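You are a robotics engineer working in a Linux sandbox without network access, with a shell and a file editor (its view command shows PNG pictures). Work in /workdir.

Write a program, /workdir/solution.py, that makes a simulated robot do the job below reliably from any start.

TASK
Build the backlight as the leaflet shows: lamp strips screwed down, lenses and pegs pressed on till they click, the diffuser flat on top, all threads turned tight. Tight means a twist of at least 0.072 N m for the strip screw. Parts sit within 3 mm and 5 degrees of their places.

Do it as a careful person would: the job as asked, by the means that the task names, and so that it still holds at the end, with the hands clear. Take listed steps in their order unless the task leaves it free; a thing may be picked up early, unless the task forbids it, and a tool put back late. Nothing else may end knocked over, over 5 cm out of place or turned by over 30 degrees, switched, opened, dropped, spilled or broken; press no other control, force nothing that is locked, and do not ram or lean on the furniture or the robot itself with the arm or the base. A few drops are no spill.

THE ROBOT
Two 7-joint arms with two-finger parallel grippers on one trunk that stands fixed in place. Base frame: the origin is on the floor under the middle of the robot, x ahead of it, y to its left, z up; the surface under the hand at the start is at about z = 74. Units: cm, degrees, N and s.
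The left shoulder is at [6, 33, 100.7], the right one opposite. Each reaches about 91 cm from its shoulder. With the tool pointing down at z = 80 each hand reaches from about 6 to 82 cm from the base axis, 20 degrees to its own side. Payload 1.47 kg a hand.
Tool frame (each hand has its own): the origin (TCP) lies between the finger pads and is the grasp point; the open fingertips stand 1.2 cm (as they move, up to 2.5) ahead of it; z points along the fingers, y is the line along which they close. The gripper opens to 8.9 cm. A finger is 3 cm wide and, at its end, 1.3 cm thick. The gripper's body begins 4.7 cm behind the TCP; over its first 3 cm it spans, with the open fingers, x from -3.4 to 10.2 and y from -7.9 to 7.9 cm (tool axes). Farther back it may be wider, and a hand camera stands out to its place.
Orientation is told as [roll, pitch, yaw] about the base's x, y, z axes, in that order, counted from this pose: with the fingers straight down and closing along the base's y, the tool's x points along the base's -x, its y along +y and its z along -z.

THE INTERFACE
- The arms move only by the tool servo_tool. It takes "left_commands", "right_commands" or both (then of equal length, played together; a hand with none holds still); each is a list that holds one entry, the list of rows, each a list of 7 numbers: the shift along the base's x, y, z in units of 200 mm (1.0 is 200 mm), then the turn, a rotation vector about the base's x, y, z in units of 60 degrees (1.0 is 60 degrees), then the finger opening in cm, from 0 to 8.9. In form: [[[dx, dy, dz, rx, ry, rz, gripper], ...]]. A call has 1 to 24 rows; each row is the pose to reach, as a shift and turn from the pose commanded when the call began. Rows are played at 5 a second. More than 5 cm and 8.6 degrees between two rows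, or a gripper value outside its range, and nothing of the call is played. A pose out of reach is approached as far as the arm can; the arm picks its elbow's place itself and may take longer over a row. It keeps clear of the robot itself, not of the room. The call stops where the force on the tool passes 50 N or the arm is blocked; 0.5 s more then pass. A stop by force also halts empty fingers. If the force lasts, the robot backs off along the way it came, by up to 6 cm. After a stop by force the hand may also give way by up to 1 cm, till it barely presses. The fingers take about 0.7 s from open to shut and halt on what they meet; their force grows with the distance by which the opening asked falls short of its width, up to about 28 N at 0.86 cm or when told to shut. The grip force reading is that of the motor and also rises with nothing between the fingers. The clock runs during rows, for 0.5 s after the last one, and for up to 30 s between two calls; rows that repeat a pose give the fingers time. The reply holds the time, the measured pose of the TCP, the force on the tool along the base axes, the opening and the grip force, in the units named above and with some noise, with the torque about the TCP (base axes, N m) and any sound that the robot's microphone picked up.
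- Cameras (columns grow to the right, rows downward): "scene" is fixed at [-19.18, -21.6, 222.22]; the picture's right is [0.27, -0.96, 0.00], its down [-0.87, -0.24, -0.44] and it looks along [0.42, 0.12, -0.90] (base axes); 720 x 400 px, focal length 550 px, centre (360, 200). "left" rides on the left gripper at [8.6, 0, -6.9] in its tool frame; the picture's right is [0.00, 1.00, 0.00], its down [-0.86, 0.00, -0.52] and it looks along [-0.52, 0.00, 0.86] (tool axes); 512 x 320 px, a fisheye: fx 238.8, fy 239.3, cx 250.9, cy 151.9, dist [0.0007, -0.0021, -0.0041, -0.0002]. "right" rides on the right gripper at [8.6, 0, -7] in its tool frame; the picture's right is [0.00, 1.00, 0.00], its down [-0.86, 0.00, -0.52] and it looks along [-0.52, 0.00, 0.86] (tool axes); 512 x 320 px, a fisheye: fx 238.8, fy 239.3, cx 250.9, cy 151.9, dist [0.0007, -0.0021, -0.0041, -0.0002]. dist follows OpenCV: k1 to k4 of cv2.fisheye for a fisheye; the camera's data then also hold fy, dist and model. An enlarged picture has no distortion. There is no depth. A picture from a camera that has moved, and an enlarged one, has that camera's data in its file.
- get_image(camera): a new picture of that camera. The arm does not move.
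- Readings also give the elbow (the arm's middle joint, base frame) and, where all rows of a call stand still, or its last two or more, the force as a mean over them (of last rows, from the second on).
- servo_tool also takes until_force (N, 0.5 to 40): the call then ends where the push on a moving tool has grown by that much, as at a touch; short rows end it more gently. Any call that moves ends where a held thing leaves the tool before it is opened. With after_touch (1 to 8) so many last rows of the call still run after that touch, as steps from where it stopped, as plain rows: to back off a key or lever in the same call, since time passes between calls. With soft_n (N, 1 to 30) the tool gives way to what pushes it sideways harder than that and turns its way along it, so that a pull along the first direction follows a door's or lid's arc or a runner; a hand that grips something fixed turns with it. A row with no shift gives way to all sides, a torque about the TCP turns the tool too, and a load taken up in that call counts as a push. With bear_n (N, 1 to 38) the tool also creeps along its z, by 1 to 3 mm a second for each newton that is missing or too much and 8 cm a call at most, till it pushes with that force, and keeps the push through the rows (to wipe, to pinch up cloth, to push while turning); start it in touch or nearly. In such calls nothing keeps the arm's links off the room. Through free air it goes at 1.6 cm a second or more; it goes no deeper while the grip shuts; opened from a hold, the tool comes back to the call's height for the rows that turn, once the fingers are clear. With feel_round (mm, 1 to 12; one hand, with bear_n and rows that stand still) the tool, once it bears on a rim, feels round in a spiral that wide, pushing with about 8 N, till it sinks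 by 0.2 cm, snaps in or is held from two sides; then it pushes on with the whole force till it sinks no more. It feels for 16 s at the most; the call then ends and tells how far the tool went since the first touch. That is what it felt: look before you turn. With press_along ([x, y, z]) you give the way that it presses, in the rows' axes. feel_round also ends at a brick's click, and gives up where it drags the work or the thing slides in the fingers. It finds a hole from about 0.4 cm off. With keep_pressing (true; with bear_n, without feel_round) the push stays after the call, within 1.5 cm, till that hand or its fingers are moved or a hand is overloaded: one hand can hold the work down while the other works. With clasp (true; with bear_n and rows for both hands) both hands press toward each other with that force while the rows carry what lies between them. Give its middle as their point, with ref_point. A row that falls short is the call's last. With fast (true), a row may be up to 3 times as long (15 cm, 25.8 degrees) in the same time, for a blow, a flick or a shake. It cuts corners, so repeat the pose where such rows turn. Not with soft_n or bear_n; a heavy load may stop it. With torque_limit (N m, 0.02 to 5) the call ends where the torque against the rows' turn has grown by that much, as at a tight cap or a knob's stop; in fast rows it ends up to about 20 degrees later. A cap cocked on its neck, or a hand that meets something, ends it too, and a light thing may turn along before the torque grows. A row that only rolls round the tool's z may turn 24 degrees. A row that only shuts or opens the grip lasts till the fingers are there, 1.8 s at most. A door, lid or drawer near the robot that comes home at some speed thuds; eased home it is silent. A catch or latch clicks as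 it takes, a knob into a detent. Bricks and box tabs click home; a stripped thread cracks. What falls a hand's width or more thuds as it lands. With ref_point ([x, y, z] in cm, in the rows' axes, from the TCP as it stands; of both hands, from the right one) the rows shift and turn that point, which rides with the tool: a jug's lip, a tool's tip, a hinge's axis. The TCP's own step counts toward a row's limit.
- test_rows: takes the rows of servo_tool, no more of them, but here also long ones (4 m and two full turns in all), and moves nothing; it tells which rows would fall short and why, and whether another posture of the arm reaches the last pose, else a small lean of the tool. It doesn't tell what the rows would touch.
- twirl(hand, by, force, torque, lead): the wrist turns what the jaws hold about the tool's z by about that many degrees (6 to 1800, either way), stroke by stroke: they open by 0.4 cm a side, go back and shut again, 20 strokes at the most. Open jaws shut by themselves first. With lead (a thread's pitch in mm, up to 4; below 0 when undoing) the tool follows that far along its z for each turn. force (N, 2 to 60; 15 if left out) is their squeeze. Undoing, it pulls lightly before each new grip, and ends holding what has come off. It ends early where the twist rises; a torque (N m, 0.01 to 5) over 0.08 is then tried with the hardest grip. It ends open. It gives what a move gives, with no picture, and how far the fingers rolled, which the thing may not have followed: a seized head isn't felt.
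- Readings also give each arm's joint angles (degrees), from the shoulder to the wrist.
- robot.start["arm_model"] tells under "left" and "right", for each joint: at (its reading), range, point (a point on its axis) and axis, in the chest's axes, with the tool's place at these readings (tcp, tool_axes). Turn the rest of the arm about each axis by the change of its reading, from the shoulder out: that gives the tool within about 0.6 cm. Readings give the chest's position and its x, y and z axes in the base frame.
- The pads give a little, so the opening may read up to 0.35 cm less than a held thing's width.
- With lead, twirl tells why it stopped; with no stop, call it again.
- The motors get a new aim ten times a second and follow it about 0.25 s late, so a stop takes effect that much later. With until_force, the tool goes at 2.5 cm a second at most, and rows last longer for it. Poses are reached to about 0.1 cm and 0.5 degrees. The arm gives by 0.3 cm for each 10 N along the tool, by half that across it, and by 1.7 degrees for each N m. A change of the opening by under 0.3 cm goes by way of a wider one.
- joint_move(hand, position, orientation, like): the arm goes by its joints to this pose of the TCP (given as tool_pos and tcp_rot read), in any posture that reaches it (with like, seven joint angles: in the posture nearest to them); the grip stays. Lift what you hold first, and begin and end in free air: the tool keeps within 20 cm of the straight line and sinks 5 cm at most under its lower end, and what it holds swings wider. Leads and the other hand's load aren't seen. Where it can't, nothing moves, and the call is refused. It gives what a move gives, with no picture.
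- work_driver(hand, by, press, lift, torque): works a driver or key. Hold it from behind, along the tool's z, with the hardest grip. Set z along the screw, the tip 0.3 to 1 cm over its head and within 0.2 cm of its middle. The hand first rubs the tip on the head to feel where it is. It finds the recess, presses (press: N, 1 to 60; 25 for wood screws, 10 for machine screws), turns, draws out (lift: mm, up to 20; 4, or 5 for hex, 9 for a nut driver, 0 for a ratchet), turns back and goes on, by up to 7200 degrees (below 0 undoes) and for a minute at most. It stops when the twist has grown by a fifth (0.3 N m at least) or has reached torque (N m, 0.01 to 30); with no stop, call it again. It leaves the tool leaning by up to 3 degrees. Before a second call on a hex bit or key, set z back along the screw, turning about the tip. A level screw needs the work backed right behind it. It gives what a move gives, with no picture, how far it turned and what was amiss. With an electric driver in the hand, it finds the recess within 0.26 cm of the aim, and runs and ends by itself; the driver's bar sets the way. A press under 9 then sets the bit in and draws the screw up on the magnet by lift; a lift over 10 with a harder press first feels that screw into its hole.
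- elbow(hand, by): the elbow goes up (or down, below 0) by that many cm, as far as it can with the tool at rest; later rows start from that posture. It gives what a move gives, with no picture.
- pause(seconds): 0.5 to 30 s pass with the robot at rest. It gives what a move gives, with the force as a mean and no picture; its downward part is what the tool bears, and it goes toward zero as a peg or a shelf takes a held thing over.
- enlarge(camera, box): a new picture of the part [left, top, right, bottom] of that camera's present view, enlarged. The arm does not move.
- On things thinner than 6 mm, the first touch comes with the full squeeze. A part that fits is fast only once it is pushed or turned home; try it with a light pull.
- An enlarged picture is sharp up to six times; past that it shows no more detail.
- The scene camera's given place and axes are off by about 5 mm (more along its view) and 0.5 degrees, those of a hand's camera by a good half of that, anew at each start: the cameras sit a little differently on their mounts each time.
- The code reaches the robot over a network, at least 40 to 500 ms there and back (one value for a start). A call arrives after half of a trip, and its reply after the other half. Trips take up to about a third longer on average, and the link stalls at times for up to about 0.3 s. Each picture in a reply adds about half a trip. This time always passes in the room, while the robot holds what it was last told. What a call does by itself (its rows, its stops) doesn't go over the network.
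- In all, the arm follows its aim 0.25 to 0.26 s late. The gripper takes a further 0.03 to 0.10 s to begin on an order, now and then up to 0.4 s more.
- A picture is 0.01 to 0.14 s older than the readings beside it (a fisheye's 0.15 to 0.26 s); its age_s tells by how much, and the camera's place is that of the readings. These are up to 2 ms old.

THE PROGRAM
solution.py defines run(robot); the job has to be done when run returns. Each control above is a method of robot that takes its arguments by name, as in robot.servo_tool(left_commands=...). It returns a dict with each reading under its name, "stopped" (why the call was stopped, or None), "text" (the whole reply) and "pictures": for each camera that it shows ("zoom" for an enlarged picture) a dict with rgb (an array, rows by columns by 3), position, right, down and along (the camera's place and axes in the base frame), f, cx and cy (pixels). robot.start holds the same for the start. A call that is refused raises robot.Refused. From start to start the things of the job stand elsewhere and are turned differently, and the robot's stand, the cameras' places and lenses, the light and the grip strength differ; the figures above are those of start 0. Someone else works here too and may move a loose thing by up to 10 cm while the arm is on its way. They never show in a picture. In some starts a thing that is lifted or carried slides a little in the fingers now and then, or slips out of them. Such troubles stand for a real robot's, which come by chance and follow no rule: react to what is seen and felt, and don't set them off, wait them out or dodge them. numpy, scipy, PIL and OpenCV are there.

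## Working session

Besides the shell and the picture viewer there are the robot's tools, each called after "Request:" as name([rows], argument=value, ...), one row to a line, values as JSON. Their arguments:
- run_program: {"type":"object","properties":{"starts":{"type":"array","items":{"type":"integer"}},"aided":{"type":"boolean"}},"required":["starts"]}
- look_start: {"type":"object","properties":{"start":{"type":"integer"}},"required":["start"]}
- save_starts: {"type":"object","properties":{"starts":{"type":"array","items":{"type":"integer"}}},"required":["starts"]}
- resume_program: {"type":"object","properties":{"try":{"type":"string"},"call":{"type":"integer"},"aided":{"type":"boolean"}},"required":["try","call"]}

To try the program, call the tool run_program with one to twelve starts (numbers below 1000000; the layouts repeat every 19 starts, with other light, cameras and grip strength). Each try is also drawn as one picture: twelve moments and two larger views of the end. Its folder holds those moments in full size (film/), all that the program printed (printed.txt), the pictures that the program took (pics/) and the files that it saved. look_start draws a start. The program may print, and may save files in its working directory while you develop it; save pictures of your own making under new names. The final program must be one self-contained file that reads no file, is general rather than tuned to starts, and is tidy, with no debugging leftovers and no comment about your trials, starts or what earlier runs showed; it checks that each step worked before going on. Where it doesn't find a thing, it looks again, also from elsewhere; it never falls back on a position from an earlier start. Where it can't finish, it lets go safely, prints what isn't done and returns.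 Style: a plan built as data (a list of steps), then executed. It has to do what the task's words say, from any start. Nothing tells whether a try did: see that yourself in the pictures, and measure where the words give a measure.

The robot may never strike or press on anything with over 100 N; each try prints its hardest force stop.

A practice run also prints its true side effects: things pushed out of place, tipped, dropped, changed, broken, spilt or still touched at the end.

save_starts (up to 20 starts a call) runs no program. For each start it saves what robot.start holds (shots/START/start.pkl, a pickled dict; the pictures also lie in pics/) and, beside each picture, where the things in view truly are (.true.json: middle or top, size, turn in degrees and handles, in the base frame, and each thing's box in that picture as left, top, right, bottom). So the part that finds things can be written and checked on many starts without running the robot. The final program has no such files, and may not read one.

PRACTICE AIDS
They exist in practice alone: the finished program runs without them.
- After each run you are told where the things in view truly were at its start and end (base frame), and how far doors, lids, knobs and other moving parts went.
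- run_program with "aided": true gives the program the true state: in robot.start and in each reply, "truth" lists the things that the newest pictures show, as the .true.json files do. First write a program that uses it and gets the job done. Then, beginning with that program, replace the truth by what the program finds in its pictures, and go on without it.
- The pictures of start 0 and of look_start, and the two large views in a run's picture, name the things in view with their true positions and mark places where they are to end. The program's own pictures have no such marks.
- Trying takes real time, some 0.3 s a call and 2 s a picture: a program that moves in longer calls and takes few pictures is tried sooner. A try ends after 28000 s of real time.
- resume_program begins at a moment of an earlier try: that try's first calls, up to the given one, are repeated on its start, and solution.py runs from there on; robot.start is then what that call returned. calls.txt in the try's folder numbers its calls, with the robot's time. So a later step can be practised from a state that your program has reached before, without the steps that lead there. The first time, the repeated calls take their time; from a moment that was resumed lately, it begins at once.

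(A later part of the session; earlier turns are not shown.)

Request:
run_program(starts=[0,1,2,3,5,6,7,8,10,12,15,16], aided=true)

```text
start 0: the program ran to its end; ended at 961 s after 542 calls; force stops 0; side effects: none; picture: runs/027_start0/film.png
truly, at the start (base frame, cm): backlight pan middle [37.3, -11.0, 76.0], turned -90.0 degrees; diffuser plate middle [38.9, -43.9, 77.1], turned 172.0 degrees; lamp strip middle [39.8, 30.7, 76.1], turned 0.0 degrees; lamp strip middle [39.8, 27.3, 76.1], turned 0.0 degrees; strip screw middle [28.8, 34.3, 74.5], turned -133.0 degrees; strip screw middle [26.6, 12.7, 74.9], turned 28.0 degrees; lamp lens middle [49.5, 34.4, 74.4], turned 59.0 degrees; lamp lens middle [23.0, -7.0, 74.4], turned -157.0 degrees; lamp lens middle [43.4, 34.0, 74.4], turned -55.0 degrees; lamp lens middle [45.9, 9.3, 74.4], turned -82.0 degrees; lamp lens middle [31.5, 23.8, 74.8], turned 164.0 degrees; lamp lens middle [22.7, 0.4, 74.4], turned 117.0 degrees; lamp lens middle [22.4, 18.4, 74.4], turned -49.0 degrees; lamp lens middle [54.0, -2.3, 74.4], turned 121.0 degrees; support peg middle [58.5, 6.6, 75.4], turned -50.0 degrees; support peg middle [56.8, 29.6, 75.4], turned 64.0 degrees
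truly, at the end (base frame, cm): backlight pan middle [37.4, -11.6, 76.0], turned -92.0 degrees; diffuser plate middle [38.9, -43.9, 77.1], turned 172.0 degrees; lamp strip middle [42.0, -11.7, 75.4], turned -92.0 degrees; lamp strip middle [33.0, -11.4, 75.4], turned -92.0 degrees; strip screw middle [41.9, -11.7, 74.9], turned -151.0 degrees; strip screw middle [33.0, -11.4, 74.9], turned 89.0 degrees; lamp lens middle [42.3, -1.7, 75.6], turned 56.0 degrees; lamp lens middle [23.0, -7.0, 74.4], turned -157.0 degrees; lamp lens middle [33.4, -1.4, 75.6], turned -58.0 degrees; lamp lens middle [45.9, 9.1, 74.4], turned -80.0 degrees; lamp lens middle [42.1, -8.1, 75.6], turned 152.0 degrees; lamp lens middle [22.7, 0.4, 74.4], turned 117.0 degrees; lamp lens middle [37.8, -3.4, 75.8], turned 169.0 degrees; lamp lens middle [54.0, -2.3, 74.4], turned 121.0 degrees; support peg middle [58.5, 6.6, 75.4], turned -50.0 degrees; support peg middle [56.8, 29.6, 75.4], turned 64.0 degrees
start a screw: the left arm fell short
while recovering: the left arm fell short
start a screw: it is not where it was seen
press a lens on: the fingers did not shut on the thing as they should
press a lens on: the fingers met something beside it
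press a lens on: the fingers met something beside it
press a lens on: it is not where it was seen
Not done: press a lens on
Not done: press a lens on
Not done: press a lens on
Not done: press a lens on
Not done: press a lens on
Not done: press a peg in
Not done: press a peg in
Not done: press a peg in
Not done: press a peg in
Not done: lay the diffuser on top
Not done: seat the diffuser between the guides

start 1: the program ran to its end; ended at 1284 s after 683 calls; force stops 0; side effects: none; picture: runs/027_start1/film.png
truly, at the start (base frame, cm): backlight pan middle [39.3, -5.4, 76.0], turned -92.0 degrees; diffuser plate middle [42.7, -38.1, 77.1], turned -177.0 degrees; lamp strip middle [44.8, 35.7, 76.1], turned 0.0 degrees; lamp strip middle [44.8, 32.3, 76.1], turned 0.0 degrees; strip screw middle [56.2, 0.3, 74.5], turned -38.0 degrees; lamp lens middle [42.9, 28.9, 74.8], turned 131.0 degrees; lamp lens middle [57.9, 6.5, 74.4], turned 131.0 degrees; lamp lens middle [50.9, 41.0, 74.4], turned -19.0 degrees; lamp lens middle [56.9, 11.2, 74.4], turned -135.0 degrees; lamp lens middle [61.8, 30.5, 74.4], turned -32.0 degrees; lamp lens middle [27.5, 34.0, 74.4], turned -130.0 degrees; lamp lens middle [62.8, 26.0, 74.4], turned -67.0 degrees; lamp lens middle [57.8, 39.6, 74.4], turned 11.0 degrees; support peg middle [46.3, 41.0, 75.4], turned -58.0 degrees; support peg middle [32.0, 39.7, 75.4], turned 138.0 degrees; support peg middle [42.4, 24.2, 75.8], turned 96.0 degrees
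truly, at the end (base frame, cm): backlight pan middle [39.3, -5.6, 76.0], turned -95.0 degrees; diffuser plate middle [39.3, -5.5, 77.3], turned -95.0 degrees; lamp strip middle [43.8, -5.9, 75.4], turned -95.0 degrees; lamp strip middle [34.8, -5.2, 75.4], turned -95.0 degrees; lamp lens middle [43.5, -9.5, 75.6], turned 106.0 degrees; lamp lens middle [34.0, -15.2, 75.6], turned -163.0 degrees; lamp lens middle [44.6, 4.1, 75.6], turned 157.0 degrees; lamp lens middle [43.0, -15.9, 75.6], turned -70.0 degrees; lamp lens middle [35.1, -1.6, 75.6], turned -126.0 degrees; lamp lens middle [44.1, -2.3, 75.6], turned 136.0 degrees; lamp lens middle [34.5, -8.8, 75.6], turned -161.0 degrees; lamp lens middle [35.6, 4.8, 75.6], turned 66.0 degrees; support peg middle [40.3, 6.9, 75.7], turned -61.0 degrees; support peg middle [39.7, -1.1, 75.8], turned 133.0 degrees; support peg middle [38.3, -18.0, 75.7], turned 62.0 degrees; support peg middle [39.0, -10.1, 75.7], turned -179.0 degrees
turn it tight: its head is not down on the strip
press a lens on: it did not click

start 2: the program ran to its end; ended at 1027 s after 637 calls; force stops 0; side effects: none; picture: runs/027_start2/film.png
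truly, at the start (base frame, cm): backlight pan middle [39.0, -15.4, 76.0], turned -95.0 degrees; diffuser plate middle [40.8, -48.0, 77.1], turned -180.0 degrees; lamp strip middle [39.8, 25.7, 76.1], turned 0.0 degrees; lamp strip middle [39.8, 22.3, 76.1], turned 0.0 degrees; strip screw middle [37.6, 12.1, 74.9], turned -92.0 degrees; lamp lens middle [34.6, 29.5, 74.4], turned 29.0 degrees; lamp lens middle [21.9, 2.2, 74.4], turned 93.0 degrees; lamp lens middle [56.7, 10.0, 74.4], turned 69.0 degrees; lamp lens middle [54.8, -6.3, 74.4], turned 103.0 degrees; lamp lens middle [23.2, -1.9, 74.4], turned -164.0 degrees; lamp lens middle [47.5, 31.0, 74.4], turned -47.0 degrees; lamp lens middle [48.0, 19.9, 74.8], turned -157.0 degrees; lamp lens middle [55.4, -19.2, 74.4], turned 132.0 degrees; support peg middle [57.5, 23.9, 75.4], turned -76.0 degrees; support peg middle [22.2, 21.9, 75.4], turned -60.0 degrees; support peg middle [57.8, 1.2, 75.4], turned -152.0 degrees
truly, at the end (base frame, cm): backlight pan middle [39.3, -15.5, 76.0], turned -96.0 degrees; diffuser plate middle [40.8, -48.0, 77.1], turned -180.0 degrees; lamp strip middle [43.8, -16.0, 75.4], turned -96.0 degrees; lamp strip middle [34.8, -15.1, 75.4], turned -96.0 degrees; strip screw middle [34.8, -15.1, 74.9], turned -111.0 degrees; strip screw middle [43.7, -16.0, 75.2], turned 14.0 degrees; lamp lens middle [35.9, -5.1, 75.6], turned -158.0 degrees; lamp lens middle [21.9, 2.2, 74.4], turned 93.0 degrees; lamp lens middle [57.1, 10.0, 74.4], turned 68.0 degrees; lamp lens middle [54.8, -6.3, 74.4], turned 103.0 degrees; lamp lens middle [23.2, -1.9, 74.4], turned -164.0 degrees; lamp lens middle [44.8, -6.0, 75.6], turned 47.0 degrees; lamp lens middle [48.4, 20.1, 74.8], turned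 -157.0 degrees; lamp lens middle [55.4, -19.2, 74.4], turned 132.0 degrees; support peg middle [57.5, 23.9, 75.4], turned -76.0 degrees; support peg middle [22.2, 21.9, 75.4], turned -60.0 degrees
turn it tight: the left arm's move was refused: row 1 steps farther than a row can; nothing moved
turn it tight: its head is not between the fingers
press a lens on: the fingers met something beside it
press a lens on: the fingers met something beside it
press a lens on: the fingers met something beside it
press a lens on: the right arm fell short
while recovering: the right arm fell short
Not done: press a lens on
Not done: press a lens on
Not done: press a lens on
Not done: press a lens on
Not done: press a lens on
Not done: press a lens on
Not done: press a peg in
Not done: press a peg in
Not done: press a peg in
Not done: press a peg in
Not done: lay the diffuser on top
Not done: seat the diffuser between the guides

start 3: the program ran to its end; ended at 369 s after 189 calls; force stops 0; side effects: none; picture: runs/027_start3/film.png
truly, at the start (base frame, cm): backlight pan middle [42.4, -9.8, 76.0], turned -89.0 degrees; diffuser plate middle [45.8, -43.0, 77.1], turned -180.0 degrees; lamp strip middle [44.8, 30.7, 76.1], turned 0.0 degrees; lamp strip middle [44.8, 27.3, 76.1], turned 0.0 degrees; strip screw middle [44.0, 19.2, 74.9], turned 173.0 degrees; lamp lens middle [47.8, 33.9, 74.4], turned -156.0 degrees; lamp lens middle [27.8, 31.7, 74.4], turned -126.0 degrees; lamp lens middle [27.7, 13.8, 74.4], turned 124.0 degrees; lamp lens middle [32.3, 22.3, 74.8], turned 16.0 degrees; lamp lens middle [27.6, -8.5, 74.4], turned -159.0 degrees; lamp lens middle [40.7, 24.8, 74.8], turned -90.0 degrees; lamp lens middle [62.1, 18.6, 74.4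], turned 152.0 degrees; lamp lens middle [31.4, 12.3, 74.8], turned 172.0 degrees; support peg middle [65.9, 22.1, 75.0], turned 143.0 degrees; support peg middle [59.7, 13.0, 75.8], turned -18.0 degrees; support peg middle [60.0, -6.7, 75.4], turned 149.0 degrees
truly, at the end (base frame, cm): backlight pan middle [42.4, -9.6, 76.0], turned -88.0 degrees; diffuser plate middle [45.8, -43.0, 77.1], turned -180.0 degrees; lamp strip middle [37.9, -9.8, 75.4], turned -88.0 degrees; lamp strip middle [46.9, -9.5, 75.4], turned -88.0 degrees; strip screw middle [46.9, -9.5, 75.3], turned -52.0 degrees; strip screw middle [58.1, 2.3, 74.5], turned -5.0 degrees; lamp lens middle [47.8, 33.9, 74.4], turned -156.0 degrees; lamp lens middle [27.8, 31.7, 74.4], turned -126.0 degrees; lamp lens middle [27.7, 13.8, 74.4], turned 124.0 degrees; lamp lens middle [32.3, 22.3, 74.8], turned 16.0 degrees; lamp lens middle [27.6, -8.5, 74.4], turned -159.0 degrees; lamp lens middle [40.7, 24.8, 74.8], turned -90.0 degrees; lamp lens middle [62.1, 18.6, 74.4], turned 152.0 degrees; lamp lens middle [31.4, 12.3, 74.8], turned 172.0 degrees; support peg middle [65.9, 22.1, 75.0], turned 143.0 degrees; support peg middle [59.7, 13.0, 75.8], turned -18.0 degrees
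start a screw: it is not where it was seen
start a screw: it is not where it was seen
start a screw: the left hand lost what it held
start a screw: it does not come loose
Not done: start a screw
Not done: turn it tight
Not done: start a screw
Not done: turn it tight
Not done: press a lens on
Not done: press a lens on
Not done: press a lens on
Not done: press a lens on
Not done: press a lens on
Not done: press a lens on
Not done: press a lens on
Not done: press a lens on
Not done: press a peg in
Not done: press a peg in
Not done: press a peg in
Not done: press a peg in
Not done: lay the diffuser on top
Not done: seat the diffuser between the guides

start 5: the program ran to its end; ended at 1086 s after 528 calls; force stops 1, the hardest at 50 N; side effects: none; picture: runs/027_start5/film.png
truly, at the start (base frame, cm): backlight pan middle [39.3, -22.5, 76.0], turned -90.0 degrees; diffuser plate middle [44.5, -53.7, 77.1], turned -179.0 degrees; lamp strip middle [44.8, 20.7, 76.1], turned 0.0 degrees; lamp strip middle [44.8, 17.3, 76.1], turned 0.0 degrees; lamp lens middle [62.4, 20.0, 74.4], turned 0.0 degrees; lamp lens middle [49.9, 15.2, 74.8], turned -132.0 degrees; lamp lens middle [27.3, 8.8, 74.4], turned 93.0 degrees; lamp lens middle [41.5, 24.3, 74.4], turned -133.0 degrees; lamp lens middle [57.5, -7.3, 74.4], turned -148.0 degrees; lamp lens middle [61.8, 10.2, 74.4], turned 74.0 degrees; lamp lens middle [58.1, -16.3, 74.4], turned 66.0 degrees; lamp lens middle [37.8, 8.2, 74.8], turned -134.0 degrees; support peg middle [67.1, 9.1, 75.8], turned 52.0 degrees; support peg middle [35.2, 25.0, 75.4], turned 72.0 degrees; support peg middle [43.0, 11.7, 75.8], turned -133.0 degrees; support peg middle [55.3, -20.0, 75.4], turned -81.0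 degrees
truly, at the end (base frame, cm): backlight pan middle [39.3, -22.3, 76.0], turned -91.0 degrees; diffuser plate middle [44.5, -53.7, 77.1], turned -179.0 degrees; lamp strip middle [43.8, -22.3, 75.4], turned -91.0 degrees; lamp strip middle [34.9, -22.2, 75.4], turned -91.0 degrees; strip screw middle [43.8, -22.3, 75.2], turned -147.0 degrees; strip screw middle [34.8, -22.2, 74.9], turned -9.0 degrees; lamp lens middle [35.0, -12.2, 75.6], turned -91.0 degrees; lamp lens middle [50.6, 15.5, 74.8], turned -132.0 degrees; lamp lens middle [27.3, 8.8, 74.4], turned 93.0 degrees; lamp lens middle [44.0, -12.3, 75.6], turned 47.0 degrees; lamp lens middle [57.5, -7.3, 74.4], turned -148.0 degrees; lamp lens middle [62.3, 10.2, 74.4], turned 77.0 degrees; lamp lens middle [58.1, -16.3, 74.4], turned 66.0 degrees; lamp lens middle [38.4, 8.5, 74.8], turned -135.0 degrees; support peg middle [67.1, 9.1, 75.8], turned 52.0 degrees; support peg middle [35.2, 25.0, 75.4], turned 72.0 degrees
turn it tight: stopped in row 3 (right hand): the force on the tool passed its limit at 50 N (the readings are from after the stop); the commanded pose is now the measured one
press a lens on: the fingers met something beside it
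press a lens on: the fingers met something beside it
press a lens on: the fingers met something beside it
while recovering: the right arm fell short
press a lens on: the right arm fell short
while recovering: the right arm fell short
Not done: press a lens on
Not done: press a lens on
Not done: press a lens on
Not done: press a lens on
Not done: press a lens on
Not done: press a lens on
Not done: press a peg in
Not done: press a peg in
Not done: press a peg in
Not done: press a peg in
Not done: lay the diffuser on top
Not done: seat the diffuser between the guides

start 6: the program ran to its end; ended at 332 s after 149 calls; force stops 0; side effects: none; picture: runs/027_start6/film.png
truly, at the start (base frame, cm): backlight pan middle [47.3, -16.0, 76.0], turned -90.0 degrees; diffuser plate middle [47.5, -48.5, 77.1], turned 174.0 degrees; lamp strip middle [49.8, 25.7, 76.1], turned 0.0 degrees; lamp strip middle [49.8, 22.3, 76.1], turned 0.0 degrees; lamp lens middle [68.5, 9.5, 74.4], turned 134.0 degrees; lamp lens middle [49.5, 13.6, 74.8], turned -73.0 degrees; lamp lens middle [61.9, 1.7, 74.4], turned -124.0 degrees; lamp lens middle [66.2, -6.9, 74.4], turned 35.0 degrees; lamp lens middle [42.0, 13.9, 74.8], turned 67.0 degrees; lamp lens middle [40.0, 29.6, 74.4], turned -72.0 degrees; lamp lens middle [32.9, 1.0, 74.4], turned 17.0 degrees; lamp lens middle [35.1, 18.9, 74.8], turned 91.0 degrees; support peg middle [32.2, -3.5, 75.4], turned -112.0 degrees; support peg middle [65.6, -14.1, 75.4], turned 124.0 degrees; support peg middle [66.5, 15.2, 75.4], turned 124.0 degrees; support peg middle [65.7, -27.7, 75.4], turned 0.0 degrees
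truly, at the end (base frame, cm): backlight pan middle [47.3, -16.0, 76.0], turned -90.0 degrees; diffuser plate middle [47.5, -48.5, 77.1], turned 174.0 degrees; lamp strip middle [51.8, -16.0, 75.4], turned -90.0 degrees; lamp strip middle [42.8, -16.0, 75.4], turned -90.0 degrees; strip screw middle [64.5, -2.8, 74.5], turned -153.0 degrees; lamp lens middle [68.5, 9.5, 74.4], turned 134.0 degrees; lamp lens middle [49.5, 13.6, 74.8], turned -73.0 degrees; lamp lens middle [61.9, 1.7, 74.4], turned -124.0 degrees; lamp lens middle [66.2, -6.9, 74.4], turned 35.0 degrees; lamp lens middle [42.0, 13.9, 74.8], turned 67.0 degrees; lamp lens middle [40.0, 29.6, 74.4], turned -72.0 degrees; lamp lens middle [32.9, 1.0, 74.4], turned 17.0 degrees; lamp lens middle [35.1, 18.9, 74.8], turned 91.0 degrees; support peg middle [32.2, -3.5, 75.4], turned -112.0 degrees; support peg middle [65.6, -14.1, 75.4], turned 124.0 degrees; support peg middle [66.5, 15.2, 75.4], turned 124.0 degrees
start a screw: it is not where it was seen
start a screw: it is not where it was seen
start a screw: it is not where it was seen
start a screw: it is not where it was seen
Not done: start a screw
Not done: turn it tight
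Not done: start a screw
Not done: turn it tight
Not done: press a lens on
Not done: press a lens on
Not done: press a lens on
Not done: press a lens on
Not done: press a lens on
Not done: press a lens on
Not done: press a lens on
Not done: press a lens on
Not done: press a peg in
Not done: press a peg in
Not done: press a peg in
Not done: press a peg in
Not done: lay the diffuser on top
Not done: seat the diffuser between the guides

start 7: the program ran to its end; ended at 480 s after 229 calls; force stops 0; side effects: none; picture: runs/027_start7/film.png
truly, at the start (base frame, cm): backlight pan middle [42.1, -14.8, 76.0], turned -90.0 degrees; diffuser plate middle [42.3, -48.8, 77.1], turned 169.0 degrees; lamp strip middle [44.8, 25.7, 76.1], turned 0.0 degrees; lamp strip middle [44.8, 22.3, 76.1], turned 0.0 degrees; lamp lens middle [27.1, 24.0, 74.4], turned -79.0 degrees; lamp lens middle [60.1, -1.7, 74.4], turned -90.0 degrees; lamp lens middle [27.3, 8.0, 74.4], turned 72.0 degrees; lamp lens middle [51.2, 30.7, 74.4], turned 159.0 degrees; lamp lens middle [31.1, 10.4, 74.8], turned -92.0 degrees; lamp lens middle [33.5, 29.5, 74.4], turned 32.0 degrees; lamp lens middle [60.6, -21.7, 74.4], turned -64.0 degrees; lamp lens middle [60.9, -7.8, 74.4], turned 42.0 degrees; support peg middle [32.3, 16.6, 75.8], turned 71.0 degrees; support peg middle [27.2, -10.1, 75.4], turned -7.0 degrees; support peg middle [39.6, 17.8, 75.8], turned -112.0 degrees; support peg middle [27.1, -5.4, 75.4], turned 157.0 degrees
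truly, at the end (base frame, cm): backlight pan middle [42.1, -14.8, 76.0], turned -91.0 degrees; diffuser plate middle [42.3, -48.8, 77.1], turned 169.0 degrees; lamp strip middle [46.6, -14.8, 75.4], turned -91.0 degrees; lamp strip middle [37.7, -14.7, 75.4], turned -91.0 degrees; strip screw middle [46.6, -14.8, 74.9], turned -111.0 degrees; lamp lens middle [27.1, 24.0, 74.4], turned -79.0 degrees; lamp lens middle [60.1, -1.7, 74.4], turned -90.0 degrees; lamp lens middle [27.3, 8.0, 74.4], turned 72.0 degrees; lamp lens middle [51.2, 30.7, 74.4], turned 159.0 degrees; lamp lens middle [31.1, 10.4, 74.8], turned -92.0 degrees; lamp lens middle [33.5, 29.5, 74.4], turned 32.0 degrees; lamp lens middle [60.6, -21.7, 74.4], turned -64.0 degrees; lamp lens middle [60.9, -7.8, 74.4], turned 42.0 degrees; support peg middle [32.3, 16.6, 75.8], turned 71.0 degrees; support peg middle [27.2, -10.1, 75.4], turned -7.0 degrees; support peg middle [39.6, 17.8, 75.8], turned -112.0 degrees
turn it tight: the left arm's move was refused: row 1 steps farther than a row can; nothing moved
turn it tight: the left arm's move was refused: row 1 steps farther than a row can; nothing moved
turn it tight: its head is not between the fingers
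turn it tight: its head is not between the fingers
Not done: turn it tight
Not done: start a screw
Not done: turn it tight
Not done: press a lens on
Not done: press a lens on
Not done: press a lens on
Not done: press a lens on
Not done: press a lens on
Not done: press a lens on
Not done: press a lens on
Not done: press a lens on
Not done: press a peg in
Not done: press a peg in
Not done: press a peg in
Not done: press a peg in
Not done: lay the diffuser on top
Not done: seat the diffuser between the guides

start 8: the program ran to its end; ended at 696 s after 358 calls; force stops 0; side effects: none; picture: runs/027_start8/film.png
truly, at the start (base frame, cm): backlight pan middle [37.3, -21.0, 76.0], turned -90.0 degrees; diffuser plate middle [39.6, -51.9, 77.1], turned -180.0 degrees; lamp strip middle [39.8, 20.7, 76.1], turned 0.0 degrees; lamp strip middle [39.8, 17.3, 76.1], turned 0.0 degrees; strip screw middle [24.6, 24.4, 74.5], turned -72.0 degrees; lamp lens middle [26.5, 3.2, 74.8], turned -118.0 degrees; lamp lens middle [30.4, 15.3, 74.8], turned 103.0 degrees; lamp lens middle [40.9, 8.8, 74.8], turned 66.0 degrees; lamp lens middle [56.4, -4.6, 74.4], turned -144.0 degrees; lamp lens middle [30.6, 27.3, 74.4], turned 143.0 degrees; lamp lens middle [57.7, 17.2, 74.4], turned -17.0 degrees; lamp lens middle [53.6, -28.8, 74.4], turned 26.0 degrees; lamp lens middle [51.7, -3.4, 74.4], turned -48.0 degrees; support peg middle [23.0, -5.5, 75.4], turned 63.0 degrees; support peg middle [56.2, -11.4, 75.4], turned -95.0 degrees; support peg middle [43.4, 24.5, 75.4], turned -18.0 degrees
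truly, at the end (base frame, cm): backlight pan middle [37.3, -20.9, 76.0], turned -91.0 degrees; diffuser plate middle [39.6, -51.9, 77.1], turned -180.0 degrees; lamp strip middle [41.8, -21.0, 75.4], turned -91.0 degrees; lamp strip middle [32.8, -20.8, 75.4], turned -91.0 degrees; strip screw middle [41.8, -21.0, 74.9], turned 80.0 degrees; strip screw middle [24.6, 24.4, 74.5], turned -72.0 degrees; lamp lens middle [26.5, 3.2, 74.8], turned -118.0 degrees; lamp lens middle [30.4, 15.3, 74.8], turned 103.0 degrees; lamp lens middle [40.9, 8.8, 74.8], turned 66.0 degrees; lamp lens middle [56.4, -4.6, 74.4], turned -144.0 degrees; lamp lens middle [30.6, 27.3, 74.4], turned 143.0 degrees; lamp lens middle [57.7, 17.2, 74.4], turned -17.0 degrees; lamp lens middle [53.6, -28.8, 74.4], turned 26.0 degrees; lamp lens middle [51.7, -3.4, 74.4], turned -48.0 degrees; support peg middle [23.0, -5.5, 75.4], turned 63.0 degrees; support peg middle [56.2, -11.4, 75.4], turned -95.0 degrees
turn it tight: the left arm's move was refused: row 1 steps farther than a row can; nothing moved
turn it tight: the left arm's move was refused: row 1 steps farther than a row can; nothing moved
turn it tight: its head is not between the fingers
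turn it tight: the left arm's move was refused: row 1 steps farther than a row can; nothing moved
Not done: turn it tight
Not done: start a screw
Not done: turn it tight
Not done: press a lens on
Not done: press a lens on
Not done: press a lens on
Not done: press a lens on
Not done: press a lens on
Not done: press a lens on
Not done: press a lens on
Not done: press a lens on
Not done: press a peg in
Not done: press a peg in
Not done: press a peg in
Not done: press a peg in
Not done: lay the diffuser on top
Not done: seat the diffuser between the guides

start 10: the program ran to its end; ended at 604 s after 310 calls; force stops 0; side effects: none; picture: runs/027_start10/film.png
truly, at the start (base frame, cm): backlight pan middle [38.2, -25.2, 76.0], turned -91.0 degrees; diffuser plate middle [42.4, -58.5, 77.1], turned 175.0 degrees; lamp strip middle [44.8, 15.7, 76.1], turned 0.0 degrees; lamp strip middle [44.8, 12.3, 76.1], turned 0.0 degrees; strip screw middle [43.2, 7.1, 74.9], turned -149.0 degrees; lamp lens middle [27.4, 15.1, 74.4], turned 75.0 degrees; lamp lens middle [57.6, 19.4, 74.4], turned 42.0 degrees; lamp lens middle [34.9, 21.1, 74.4], turned -131.0 degrees; lamp lens middle [61.6, -21.8, 74.4], turned -168.0 degrees; lamp lens middle [27.8, 11.2, 74.4], turned -21.0 degrees; lamp lens middle [53.4, 21.2, 74.4], turned 98.0 degrees; lamp lens middle [44.7, 20.1, 74.4], turned 172.0 degrees; lamp lens middle [61.9, -30.8, 74.4], turned 80.0 degrees; support peg middle [54.8, -15.1, 75.4], turned 143.0 degrees; support peg middle [62.3, 0.3, 74.6], turned 89.0 degrees; support peg middle [29.9, 20.8, 75.4], turned 44.0 degrees
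truly, at the end (base frame, cm): backlight pan middle [38.2, -25.2, 76.0], turned -92.0 degrees; diffuser plate middle [42.4, -58.5, 77.1], turned 175.0 degrees; lamp strip middle [42.6, -25.4, 75.4], turned -92.0 degrees; lamp strip middle [33.7, -25.1, 75.4], turned -92.0 degrees; strip screw middle [43.2, 7.1, 74.9], turned -149.0 degrees; strip screw middle [42.7, -25.4, 74.9], turned 110.0 degrees; lamp lens middle [27.4, 15.1, 74.4], turned 75.0 degrees; lamp lens middle [57.6, 19.4, 74.4], turned 42.0 degrees; lamp lens middle [34.9, 21.1, 74.4], turned -131.0 degrees; lamp lens middle [61.6, -21.8, 74.4], turned -168.0 degrees; lamp lens middle [27.8, 11.2, 74.4], turned -21.0 degrees; lamp lens middle [53.4, 21.2, 74.4], turned 98.0 degrees; lamp lens middle [44.7, 20.1, 74.4], turned 172.0 degrees; lamp lens middle [61.9, -30.8, 74.4], turned 80.0 degrees; support peg middle [54.8, -15.1, 75.4], turned 143.0 degrees; support peg middle [62.3, 0.3, 74.6], turned 89.0 degrees
turn it tight: its head is not between the fingers
turn it tight: its head is not between the fingers
turn it tight: its head is not between the fingers
turn it tight: the right arm's move was refused: row 1 steps farther than a row can; nothing moved
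Not done: turn it tight
Not done: start a screw
Not done: turn it tight
Not done: press a lens on
Not done: press a lens on
Not done: press a lens on
Not done: press a lens on
Not done: press a lens on
Not done: press a lens on
Not done: press a lens on
Not done: press a lens on
Not done: press a peg in
Not done: press a peg in
Not done: press a peg in
Not done: press a peg in
Not done: lay the diffuser on top
Not done: seat the diffuser between the guides

start 12: the program ran to its end; ended at 1378 s after 675 calls; force stops 0; side effects: bl lens1 on the floor; picture: runs/027_start12/film.png
truly, at the start (base frame, cm): backlight pan middle [38.2, -15.7, 76.0], turned -87.0 degrees; diffuser plate middle [38.0, -47.1, 77.1], turned -180.0 degrees; lamp strip middle [39.8, 25.7, 76.1], turned 0.0 degrees; lamp strip middle [39.8, 22.3, 76.1], turned 0.0 degrees; strip screw middle [34.6, 12.1, 74.9], turned 6.0 degrees; lamp lens middle [33.7, 17.8, 74.8], turned -80.0 degrees; lamp lens middle [33.7, 30.0, 74.4], turned -111.0 degrees; lamp lens middle [28.6, 29.5, 74.4], turned -86.0 degrees; lamp lens middle [60.2, 12.2, 75.2], turned 180.0 degrees; lamp lens middle [27.3, 13.5, 74.8], turned 90.0 degrees; lamp lens middle [46.9, 30.7, 74.4], turned 59.0 degrees; lamp lens middle [56.6, -3.0, 74.4], turned 25.0 degrees; lamp lens middle [22.1, 14.1, 74.4], turned 11.0 degrees; support peg middle [30.3, 16.5, 75.8], turned 146.0 degrees; support peg middle [52.6, -16.4, 75.4], turned -80.0 degrees; support peg middle [60.4, 20.1, 75.8], turned -140.0 degrees
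truly, at the end (base frame, cm): backlight pan middle [37.9, -15.8, 76.0], turned -88.0 degrees; diffuser plate middle [38.0, -47.1, 77.1], turned -180.0 degrees; lamp strip middle [42.5, -15.7, 75.4], turned -88.0 degrees; lamp strip middle [33.4, -15.9, 75.4], turned -88.0 degrees; strip screw middle [42.4, -15.7, 74.9], turned 99.0 degrees; lamp lens middle [42.4, -12.1, 75.6], turned -78.0 degrees; lamp lens middle [88.0, -56.2, 0.4], turned -22.0 degrees; lamp lens middle [33.1, -5.9, 75.6], turned -84.0 degrees; lamp lens middle [37.7, -6.8, 75.3], turned -102.0 degrees; lamp lens middle [33.3, -12.3, 75.6], turned 13.0 degrees; lamp lens middle [42.2, -5.7, 75.6], turned 60.0 degrees; lamp lens middle [56.6, -3.0, 74.4], turned 25.0 degrees; lamp lens middle [37.7, -5.0, 75.3], turned 149.0 degrees; support peg middle [30.3, 16.5, 75.8], turned 146.0 degrees; support peg middle [52.6, -16.4, 75.4], turned -80.0 degrees; support peg middle [60.4, 20.1, 75.8], turned -140.0 degrees
turn it tight: its head is not between the fingers
turn it tight: the left arm's move was refused: row 1 steps farther than a row can; nothing moved
press a lens on: the left hand lost what it held
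press a lens on: it is not where it was seen
press a lens on: it is not where it was seen
press a lens on: it is not where it was seen
press a lens on: it is not where it was seen
press a lens on: it is not where it was seen
Not done: press a lens on
Not done: press a lens on
Not done: press a lens on
Not done: press a lens on
Not done: press a peg in
Not done: press a peg in
Not done: press a peg in
Not done: press a peg in
Not done: lay the diffuser on top
Not done: seat the diffuser between the guides

start 15: the program ran to its end; ended at 1639 s after 2467 calls; force stops 0; side effects: none; picture: runs/027_start15/film.png
truly, at the start (base frame, cm): backlight pan middle [41.2, -6.5, 76.0], turned -91.0 degrees; diffuser plate middle [45.0, -37.7, 77.1], turned 179.0 degrees; lamp strip middle [44.8, 35.7, 76.1], turned 0.0 degrees; lamp strip middle [44.8, 32.3, 76.1], turned 0.0 degrees; strip screw middle [61.1, -7.2, 74.5], turned 86.0 degrees; lamp lens middle [44.5, 27.7, 74.8], turned -35.0 degrees; lamp lens middle [59.0, 5.1, 74.4], turned -31.0 degrees; lamp lens middle [61.3, -1.4, 74.4], turned -128.0 degrees; lamp lens middle [27.3, 29.9, 74.4], turned -37.0 degrees; lamp lens middle [57.5, 11.1, 74.4], turned 12.0 degrees; lamp lens middle [27.4, 19.7, 74.4], turned 84.0 degrees; lamp lens middle [47.2, 40.8, 74.4], turned -105.0 degrees; lamp lens middle [56.6, -0.1, 74.4], turned 127.0 degrees; support peg middle [62.1, 10.3, 75.4], turned -82.0 degrees; support peg middle [59.9, 22.1, 75.8], turned -117.0 degrees; support peg middle [27.3, 16.3, 75.4], turned -126.0 degrees
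truly, at the end (base frame, cm): backlight pan middle [41.2, -6.2, 76.0], turned -92.0 degrees; diffuser plate middle [45.0, -37.7, 77.1], turned 179.0 degrees; lamp strip middle [45.7, -6.4, 75.4], turned -92.0 degrees; lamp strip middle [36.7, -6.1, 75.4], turned -92.0 degrees; strip screw middle [36.7, -6.1, 74.9], turned -19.0 degrees; lamp lens middle [45.8, -2.8, 75.6], turned -97.0 degrees; lamp lens middle [59.0, 5.1, 74.4], turned -31.0 degrees; lamp lens middle [61.3, -1.4, 74.4], turned -128.0 degrees; lamp lens middle [37.1, 3.9, 75.6], turned -129.0 degrees; lamp lens middle [57.5, 11.1, 74.4], turned 12.0 degrees; lamp lens middle [27.4, 19.7, 74.4], turned 84.0 degrees; lamp lens middle [46.0, 3.6, 75.6], turned 73.0 degrees; lamp lens middle [56.6, -0.1, 74.4], turned 127.0 degrees; support peg middle [62.1, 10.3, 75.4], turned -82.0 degrees; support peg middle [60.0, 22.3, 75.8], turned -119.0 degrees; support peg middle [27.8, 14.1, 74.6], turned 165.0 degrees
turn it tight: its head is not down on the strip
turn it tight: the right arm's move was refused: row 1 steps farther than a row can; nothing moved
press a lens on: the fingers met something beside it
press a lens on: the fingers met something beside it
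press a lens on: the fingers met something beside it
press a lens on: the fingers met something beside it
Not done: press a lens on
Not done: press a lens on
Not done: press a lens on
Not done: press a lens on
Not done: press a lens on
Not done: press a peg in
Not done: press a peg in
Not done: press a peg in
Not done: press a peg in
Not done: lay the diffuser on top
Not done: seat the diffuser between the guides

start 16: the program ran to its end; ended at 1375 s after 818 calls; force stops 0; side effects: none; picture: runs/027_start16/film.png
truly, at the start (base frame, cm): backlight pan middle [44.1, -20.7, 76.0], turned -92.0 degrees; diffuser plate middle [44.9, -53.5, 77.1], turned -179.0 degrees; lamp strip middle [44.8, 20.7, 76.1], turned 0.0 degrees; lamp strip middle [44.8, 17.3, 76.1], turned 0.0 degrees; lamp lens middle [34.9, 7.8, 74.8], turned 34.0 degrees; lamp lens middle [45.5, 24.0, 74.4], turned 92.0 degrees; lamp lens middle [53.3, 23.9, 74.4], turned 62.0 degrees; lamp lens middle [34.8, 13.3, 74.8], turned -5.0 degrees; lamp lens middle [27.4, -4.9, 74.4], turned -101.0 degrees; lamp lens middle [63.2, -12.3, 74.4], turned -146.0 degrees; lamp lens middle [59.3, -13.8, 74.4], turned -81.0 degrees; lamp lens middle [32.5, 24.5, 74.4], turned 60.0 degrees; support peg middle [29.7, 13.1, 75.8], turned -10.0 degrees; support peg middle [39.0, 10.9, 75.8], turned -21.0 degrees; support peg middle [62.7, 12.1, 75.4], turned 152.0 degrees; support peg middle [27.2, 17.6, 75.4], turned 145.0 degrees
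truly, at the end (base frame, cm): backlight pan middle [44.2, -20.5, 76.0], turned -93.0 degrees; diffuser plate middle [44.1, -20.4, 77.3], turned -93.0 degrees; lamp strip middle [48.6, -20.8, 75.4], turned -93.0 degrees; lamp strip middle [39.7, -20.2, 75.4], turned -93.0 degrees; lamp lens middle [48.4, -24.4, 75.6], turned -8.0 degrees; lamp lens middle [40.3, -10.3, 75.6], turned 89.0 degrees; lamp lens middle [48.9, -17.2, 75.6], turned 58.0 degrees; lamp lens middle [39.9, -16.7, 75.6], turned -29.0 degrees; lamp lens middle [39.5, -23.8, 75.6], turned 175.0 degrees; lamp lens middle [48.1, -30.8, 75.6], turned 130.0 degrees; lamp lens middle [39.1, -30.2, 75.6], turned -164.0 degrees; lamp lens middle [49.2, -10.8, 75.6], turned 56.0 degrees; support peg middle [44.4, -16.0, 75.7], turned -34.0 degrees; support peg middle [43.5, -33.0, 75.8], turned 106.0 degrees; support peg middle [44.9, -8.1, 75.7], turned 51.0 degrees; diffuser rest middle [44.9, -53.5, 75.5], turned -89.0 degrees
turn it tight: its head is not down on the strip
turn it tight: its head is not between the fingers
turn it tight: its head is not between the fingers
turn it tight: its head is not between the fingers
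press a lens on: it is not where it was seen
```

```bash
cd /workdir; for s in 1 2 5 10 16; do echo "=== $s"; awk '/== start a screw/{p=1} /== press a lens/{p=0} p' runs/027_start$s/out.txt | grep -E 'stroke|pull|touch|MISHAP|^==|sight screw.*TRUE' | grep -v 'y0.0 t0 d \[0.[01]' | sed -e 's/, /,/g; s/^   //; s/\.0\b//g' | cut -c1-120 | awk '/^stroke/{printf "%s %s %s; ", $2, $3, $4; next} {print}' | cut -c1-520; done
```

```text
=== 1
== start a screw (4.5,)
sight screw [50] [0.73] [43.73,-5.47,79.12] y139.3 t0 d [-0.01,0.17,0] TRUE [43.7,-5.5] [78.2,79.4] 153 1
touch [0.07,-0.08,0.69]
pull -7.1 [43.96,-5.59,78.07]
== turn it tight (4.5,)
212.51 [-0.01,0.01,2.51] [0,0.02,0.01]; 110.61 [-0.07,0.02,2.51] [0,0.01,-0.01]; sight screw [51] [0.74] [43.6,-5.61,75.28] y0 t0 d [-0.2,-0.04,0] TRUE [43.8,-5.6] [74.7,75.8] -91 0
!! MISHAP turn it tight its head is not down on the strip
== turn it tight (4.5,)
192.07 [0.08,0.03,2.51] [0.02,0.08,-0.01]; 309.97 [-0.02,0.01,2.63] [0,0.05,0.01]; 310.17 [-0.01,0.01,2.57] [0.04,0.03,-0.02]; 310.17 [-0.01,0.07,2.56] [-0.02,0.01,0.04]; 309.97 [0.05,-0.01,2.57] [0.02,0.01,-0.04]; 147.77 [0.04,-0.04,2.55] [0.06,0.04,0]; 310.17 [0.02,0.05,2.56] [-0.01,-0.03,-0.02]; 310.07 [-0.06,0.04,2.57] [0.08,0.04,0.07]; 64.27 [0.01,0.01,2.55] [0.03,-0.04,0.03]; 64.97 [0,0.02,2.55] [-0.01,-0.01,0.02]; == start a screw (-4.5,)
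sight screw [62] [0.8] [56.12,0.3,75.08] y0 t0 d [-0.12,0.05,0] TRUE [56.2,0.3] [74,75.1] -38 0
sight screw [64] [0.7] [34.81,-5.43,79.05] y-98.5 t0 d [0.02,-0.1,0] TRUE [34.8,-5.4] [78.2,79.4] -137 4
touch [-0.02,0.04,0.41]
pull -6.7 [34.78,-5.23,78.04]
== turn it tight (-4.5,)
277.68 [0.01,0.05,2.51] [0.01,0,0]; 310.18 [-0.04,0.04,2.51] [-0.03,-0.02,0.05]; 309.78 [-0.04,0.03,2.51] [-0.03,0.04,0.02]; 309.98 [-0.03,0.09,2.54] [-0.06,0.05,0.02]; 309.98 [0.09,0.09,2.51] [0.04,0.06,-0.02]; 309.98 [0.01,-0.05,2.55] [0.01,0,-0.04]; 18.38 [-0.03,0.04,2.51] [0.02,0.03,0.05]; 309.98 [0.01,0.06,2.62] [0.06,0.02,0.01]; 293.18 [0.04,0.05,2.61] [-0.01,0.03,0.01]; 54.68 [-0.02,0.1,2.67] [0.06,0.06,-0.01]; 
=== 2
== start a screw (4.5,)
sight screw [62] [0.66] [55.09,18.96,75.08] y0 t0 d [-0.1,-0.01,0] TRUE [55.2,18.9] [74.4,75.5] -147 0
sight screw [64] [0.78] [43.54,-15.87,79.04] y82.4 t0 d [-0.04,0.02,0] TRUE [43.6,-15.9] [78.2,79.3] -64 1
touch [-0.03,0.09,0.4]
pull -3.2 [43.02,-15.46,77.96]
== turn it tight (4.5,)
310.14 [-0.18,0.11,2.51] [0.01,0.01,-0.01]; 283.14 [-0.09,0.01,2.51] [-0.03,-0.05,-0.04]; 125.34 [0.04,0.02,2.49] [0.02,0.05,0.02]; == start a screw (-4.5,)
sight screw [71] [0.73] [34.72,-14.85,79.09] y176.2 t0 d [-0.03,0.09,0] TRUE [34.7,-14.9] [78.2,79.3] 85 0
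touch [0.01,0.09,0.48]
pull -5.2 [34.67,-14.75,77.96]
== turn it tight (-4.5,)
310.32 [-0.11,-0.05,2.53] [0.01,-0.04,-0.06]; 309.82 [0.06,-0.02,2.54] [0.01,-0.08,0.04]; 310.12 [0.04,0.03,2.59] [0.03,-0.01,-0.05]; 310.12 [0.11,-0.09,2.56] [0.03,-0.07,-0.04]; 309.82 [0.09,0,2.59] [0.01,0.06,-0.05]; 237.12 [0.02,0.06,2.53] [-0.01,0.02,0]; !! MISHAP turn it tight the left arm's move was refused: row 1 steps farther than a row can; nothing moved
== turn it tight (-4.5,)
10.42 [-0,-0.05,2.61] [0.07,0.05,0.02]; !! MISHAP turn it tight its head is not between the fingers
== turn it tight (-4.5,)
62.72 [0.14,0.05,2.56] [-0.02,0.02,0.06]; 8.92 [-0.03,-0.1,2.5] [-0.01,0.02,-0.02]; sight screw [80] [0.77] [34.6,-14.9,75.28] y0 t0 d [-0.02,0.06,0] TRUE [34.6,-15] [74.4,75.5] -111 0
=== 5
== start a screw (4.5,)
sight screw [57] [0.7] [43.75,-22.51,79] y-100.9 t1 d [0.02,0.08,0] TRUE [43.7,-22.6] [78.1,79.2] 99 0
touch [0.03,0.02,0.41]
pull -5 [42.73,-21.94,77.99]
== turn it tight (4.5,)
309.71 [-0.06,-0.06,2.55] [-0.01,-0.02,0.04]; 278.51 [0.04,0.01,2.5] [0.05,0.03,-0.01]; 118.81 [0.05,0.01,2.51] [0.08,-0.13,0]; == start a screw (-4.5,)
sight screw [62] [0.79] [53.89,-25.33,75.08] y0 t0 d [-0.15,0.15,0] TRUE [54.1,-25.4] [74,75.1] -170 0
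sight screw [64] [0.67] [34.83,-22.13,79.15] y-4.4 t0 d [0.01,-0.01,0] TRUE [34.9,-22.2] [78.3,79.4] -176 1
touch [-0.06,-0.05,0.43]
pull -6.2 [34.72,-22.3,77.98]
== turn it tight (-4.5,)
143.23 [0.03,0.05,2.53] [-0.03,-0.05,-0.04]; 310.33 [0.02,-0.02,2.53] [0,0.04,-0.02]; 310.03 [-0.05,0.04,2.59] [-0.01,0.05,0]; 309.73 [-0.01,-0.02,2.54] [-0.03,0.03,0.03]; 310.03 [-0.09,-0.07,2.53] [-0.01,-0.06,0.01]; 310.03 [0.04,0.02,2.52] [-0.04,-0.03,0.04]; 41.73 [0.05,-0.01,2.52] [0.04,0.02,0.03]; !! MISHAP turn it tight stopped in row 3 (right hand): the force on the tool passed its limit at 50 N (the readings are 
== turn it tight (-4.5,)
41.23 [0.01,-0.04,2.58] [-0.08,0.04,-0.06]; 40.23 [-0.07,-0.06,2.56] [0.06,0.02,-0.01]; sight screw [69] [0.76] [34.79,-22.14,75.28] y0 t0 d [-0.15,0.02,0] TRUE [34.8,-22.2] [74.4,75.5] -9 0
=== 10
== start a screw (4.5,)
sight screw [64] [0.71] [42.57,-25.17,79.01] y-13.2 t1 d [0.02,0.06,0] TRUE [42.5,-25.2] [78.1,79.3] -50 1
touch [0,0.01,0.41]
pull -3.6 [42.67,-25.3,77.98]
== turn it tight (4.5,)
309.89 [0.06,0,2.55] [-0.01,0.03,0]; 310.09 [-0.01,-0.02,2.54] [0.03,0.03,-0.01]; 310.19 [-0,0.03,2.55] [0.02,0.01,-0.02]; 309.99 [0.07,-0.06,2.52] [0,-0.03,0.01]; 310.19 [-0.07,-0.04,2.57] [-0.06,0.04,0.01]; 310.19 [-0.05,0.07,2.54] [0.06,-0.02,-0.05]; 310.29 [0.11,-0.04,2.79] [-0.01,-0.03,-0.01]; 309.79 [-0.1,-0.02,2.55] [0,-0.03,-0.02]; !! MISHAP turn it tight its head is not between the fingers
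== turn it tight (4.5,)
!! MISHAP turn it tight its head is not between the fingers
== turn it tight (4.5,)
310.19 [-0.04,0.02,2.59] [-0.01,0.02,0.04]; 310.09 [-0.04,0.04,2.54] [0.02,-0.03,0.06]; 310.19 [0.05,0.02,2.52] [-0.02,-0.02,0.02]; 309.99 [0.03,0.03,2.51] [-0.06,0.02,0.05]; !! MISHAP turn it tight its head is not between the fingers
== turn it tight (4.5,)
310.09 [-0,0,2.52] [0,-0.01,0.01]; 310.09 [0.01,0.03,2.55] [-0.03,0,0.03]; !! MISHAP turn it tight the right arm's move was refused: row 1 steps farther than a row can; nothing moved
=== 16
== start a screw (4.5,)
sight screw [64] [0.77] [48.86,-21,79.27] y-6.1 t1 d [0.03,-0.05,0] TRUE [48.8,-21] [78.4,79.5] 116 1
touch [0.02,-0.02,0.4]
pull -4.9 [48.7,-21,77.86]
== turn it tight (4.5,)
309.91 [-0.17,-0.11,2.48] [0.04,-0.03,0]; 309.91 [0.09,-0.03,2.5] [0.02,-0.05,-0.03]; 236.61 [-0.14,0.07,2.5] [-0.02,0.03,0]; 310.31 [-0.04,0.03,2.51] [0.01,-0.06,0.01]; 310.41 [0.12,0.06,2.49] [-0.04,-0.04,0.04]; 286.21 [-0.07,-0.03,2.53] [0.01,-0.03,0.03]; 50.11 [0.11,0.06,2.58] [0.04,-0.02,0.01]; !! MISHAP turn it tight its head is not down on the strip
== turn it tight (4.5,)
51.14 [-0.1,0.03,2.52] [0,0.05,-0.03]; 21.34 [-0.03,0.06,2.52] [0.03,0.04,0.01]; == start a screw (-4.5,)
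sight screw [76] [0.8] [65.63,8.82,75.09] y0 t0 d [-0.03,-0.06,0] TRUE [65.7,8.8] [74.4,75.5] -152 0
sight screw [78] [0.91] [44.39,-11.83,75.74] y0 t0 d [-0.02,0.03,0] TRUE [44.4,-11.9] [74.9,76] 158 0
sight screw [80] [0.72] [39.5,-20.13,79.24] y116.7 t0 d [0.04,0.05,0] TRUE [39.5,-20.1] [78.3,79.4] -85 0
touch [0.05,0.02,0.96]
pull -0.2 [39.63,-20.23,78.68]
sight screw [82] [0.72] [39.58,-20.4,79.07] y117.1 t0 d [-0.05,-0.02,0] TRUE [39.6,-20.4] [78.2,79.3] -84 0
touch [0.07,0.08,0.91]
pull -5.8 [39.67,-20.23,77.94]
== turn it tight (-4.5,)
310.07 [-0.11,-0.02,2.52] [0.01,-0.03,-0.01]; 310.27 [0.07,0.04,2.54] [0.04,-0.08,0]; 310.07 [-0.07,-0.02,2.47] [-0.03,0.02,-0.01]; 310.17 [-0.03,0,2.49] [-0.03,0.06,0.03]; 310.07 [-0.09,0.05,2.59] [-0.01,0,-0.01]; 222.57 [0.07,-0.09,2.55] [0,0,-0.02]; !! MISHAP turn it tight its head is not between the fingers
== turn it tight (-4.5,)
!! MISHAP turn it tight its head is not between the fingers
== turn it tight (-4.5,)
42.37 [-0.04,-0.01,2.5] [0.07,0.03,-0.03]; !! MISHAP turn it tight its head is not between the fingers
== turn it tight (-4.5,)
44.07 [0.05,-0.05,2.57] [-0.01,-0.02,0]; 43.97 [0.09,0.04,2.53] [0.03,0.04,0.02]; 
```

```bash
cd /workdir; grep -l twirl runs/*/solution.py | tr '\n' ' '; echo; grep -h -i -E 'twirl|rolled' runs/*/out.txt runs/*/printed.txt 2>/dev/null | cut -c1-420 | head -40; ls *.md notes* 2>/dev/null
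```

```text
runs/009_start4/solution.py runs/011_start4/solution.py runs/012_start4/solution.py runs/013_start4/solution.py runs/014_start4/solution.py runs/024_start0/solution.py runs/024_start12/solution.py runs/024_start13/solution.py runs/024_start7/solution.py runs/024_start8/solution.py runs/024_start9/solution.py runs/026_start0/solution.py runs/026_start12/solution.py runs/026_start13/solution.py runs/026_start7/solution.py runs/026_start8/solution.py runs/026_start9/solution.py runs/027_start0/solution.py runs/027_start1/solution.py runs/027_start10/solution.py runs/027_start12/solution.py runs/027_start15/solution.py runs/027_start16/solution.py runs/027_start2/solution.py runs/027_start3/solution.py runs/027_start5/solution.py runs/027_start6/solution.py runs/027_start7/solution.py runs/027_start8/solution.py 
twirl 91.3 [46.64, -6.45, 77.58] [0.0, -0.2, -90.2] F [-0.2, -0.1, 0.0] M [0.01, 0.01, 0.01] w 0.01 22.6 True ['fingers rolled: 0.0', 'strokes: 0', 'stopped: the jaws are shut, and hold nothing'] rt 175.95
twirl 94.5 [46.64, -6.45, 77.58] [0.0, -0.2, -90.2] F [0.2, -0.3, 0.6] M [0.04, 0.02, 0.0] w 0.01 22.7 True ['fingers rolled: 0.0', 'strokes: 0', 'stopped: the jaws are shut, and hold nothing'] rt 181.29
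twirl 97.5 [46.64, -6.45, 77.58] [0.0, -0.2, -90.2] F [-0.2, 0.1, -0.2] M [0.01, 0.0, -0.04] w 0.01 22.5 True ['fingers rolled: 0.0', 'strokes: 0', 'stopped: the jaws are shut, and hold nothing'] rt 188.7
twirl 141.3 [46.68, -6.07, 77.87] [0.4, 0.5, -271.3] F [0.9, -0.1, 0.5] M [0.01, 0.01, 0.02] w 1.5 0.1 False ['fingers rolled: 1080.0', 'strokes: 7'] rt 206.61
twirl 211.6 [46.62, -5.84, 77.65] [0.1, 0.4, -379.4] F [-0.5, 0.5, -0.2] M [-0.03, -0.03, -0.03] w 1.5 0.0 False ['fingers rolled: 1008.0', 'strokes: 8'] rt 398.76
twirl 111.8 [46.81, -6.04, 78.37] [0.0, 0.0, -232.4] F [-0.3, 0.2, -0.6] M [0.0, 0.01, 0.02] w 0.02 22.8 True ['fingers rolled: 0.0', 'strokes: 0', 'stopped: the jaws are shut, and hold nothing'] rt 127.12
twirl 117.8 [46.73, -5.97, 78.05] [-0.4, -0.3, -406.7] F [0.9, 0.0, 0.1] M [-0.01, -0.02, -0.01] w 1.49 0.1 False ['fingers rolled: 540.0', 'strokes: 5'] rt 135.04
twirl 155.5 [46.69, -5.93, 77.96] [-0.4, -0.5, -406.8] F [-0.1, 0.2, 0.6] M [-0.02, 0.08, 0.02] w 1.49 0.1 False ['fingers rolled: 540.0', 'strokes: 4'] rt 219.89
twirl 192.0 [46.61, -5.97, 77.8] [-0.4, -0.5, -407.2] F [0.6, -0.4, -0.5] M [0.01, 0.0, 0.03] w 1.49 0.1 False ['fingers rolled: 540.0', 'strokes: 4'] rt 310.76
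twirl 229.4 [46.52, -5.68, 77.79] [-0.8, 0.1, -407.6] F [0.5, 0.8, -0.2] M [0.03, 0.0, 0.01] w 1.49 0.1 False ['fingers rolled: 540.0', 'strokes: 4'] rt 410.45
twirl 232.4 [46.57, -5.61, 77.97] [-0.8, -0.2, -407.6] F [0.2, 0.6, 0.8] M [0.02, 0.01, -0.01] w 0.0 22.7 True ['fingers rolled: 0.0', 'strokes: 0', 'stopped: the grip shut on nothing'] rt 420.93
fingers rolled: 0.0
twirl 148.6 [46.82, -5.9, 77.97] [-0.2, 0.8, -290.2] F [-0.2, 1.3, -0.3] M [-0.03, 0.0, 0.01] w 1.5 0.2 False ['fingers rolled: 910.0', 'strokes: 7'] rt 209.79
twirl 181.2 [46.8, -5.91, 77.73] [-0.8, 0.8, -330.4] F [0.4, 0.3, 0.3] M [0.0, 0.02, 0.03] w 1.55 0.0 False ['fingers rolled: 400.0', 'strokes: 4'] rt 285.89
twirl 208.9 [46.87, -5.86, 77.68] [-1.1, -0.2, -370.7] F [1.0, 0.6, 0.0] M [0.01, 0.03, 0.02] w 1.45 0.0 False ['fingers rolled: 400.0', 'strokes: 3'] rt 358.48
twirl 235.6 [46.85, -5.8, 77.65] [-0.9, -0.5, -410.8] F [0.5, 0.6, 0.3] M [0.02, -0.03, 0.01] w 1.45 0.3 False ['fingers rolled: 400.0', 'strokes: 3'] rt 437.09
twirl 280.9 [46.82, -5.73, 77.67] [0.6, 0.8, -248.6] F [-0.3, -0.1, 0.0] M [0.02, 0.0, 0.0] w 1.45 0.0 True ['fingers rolled: 360.0', 'strokes: 5', 'stopped: the twist at the wrist rose to the torque asked for'] rt 536.68
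```

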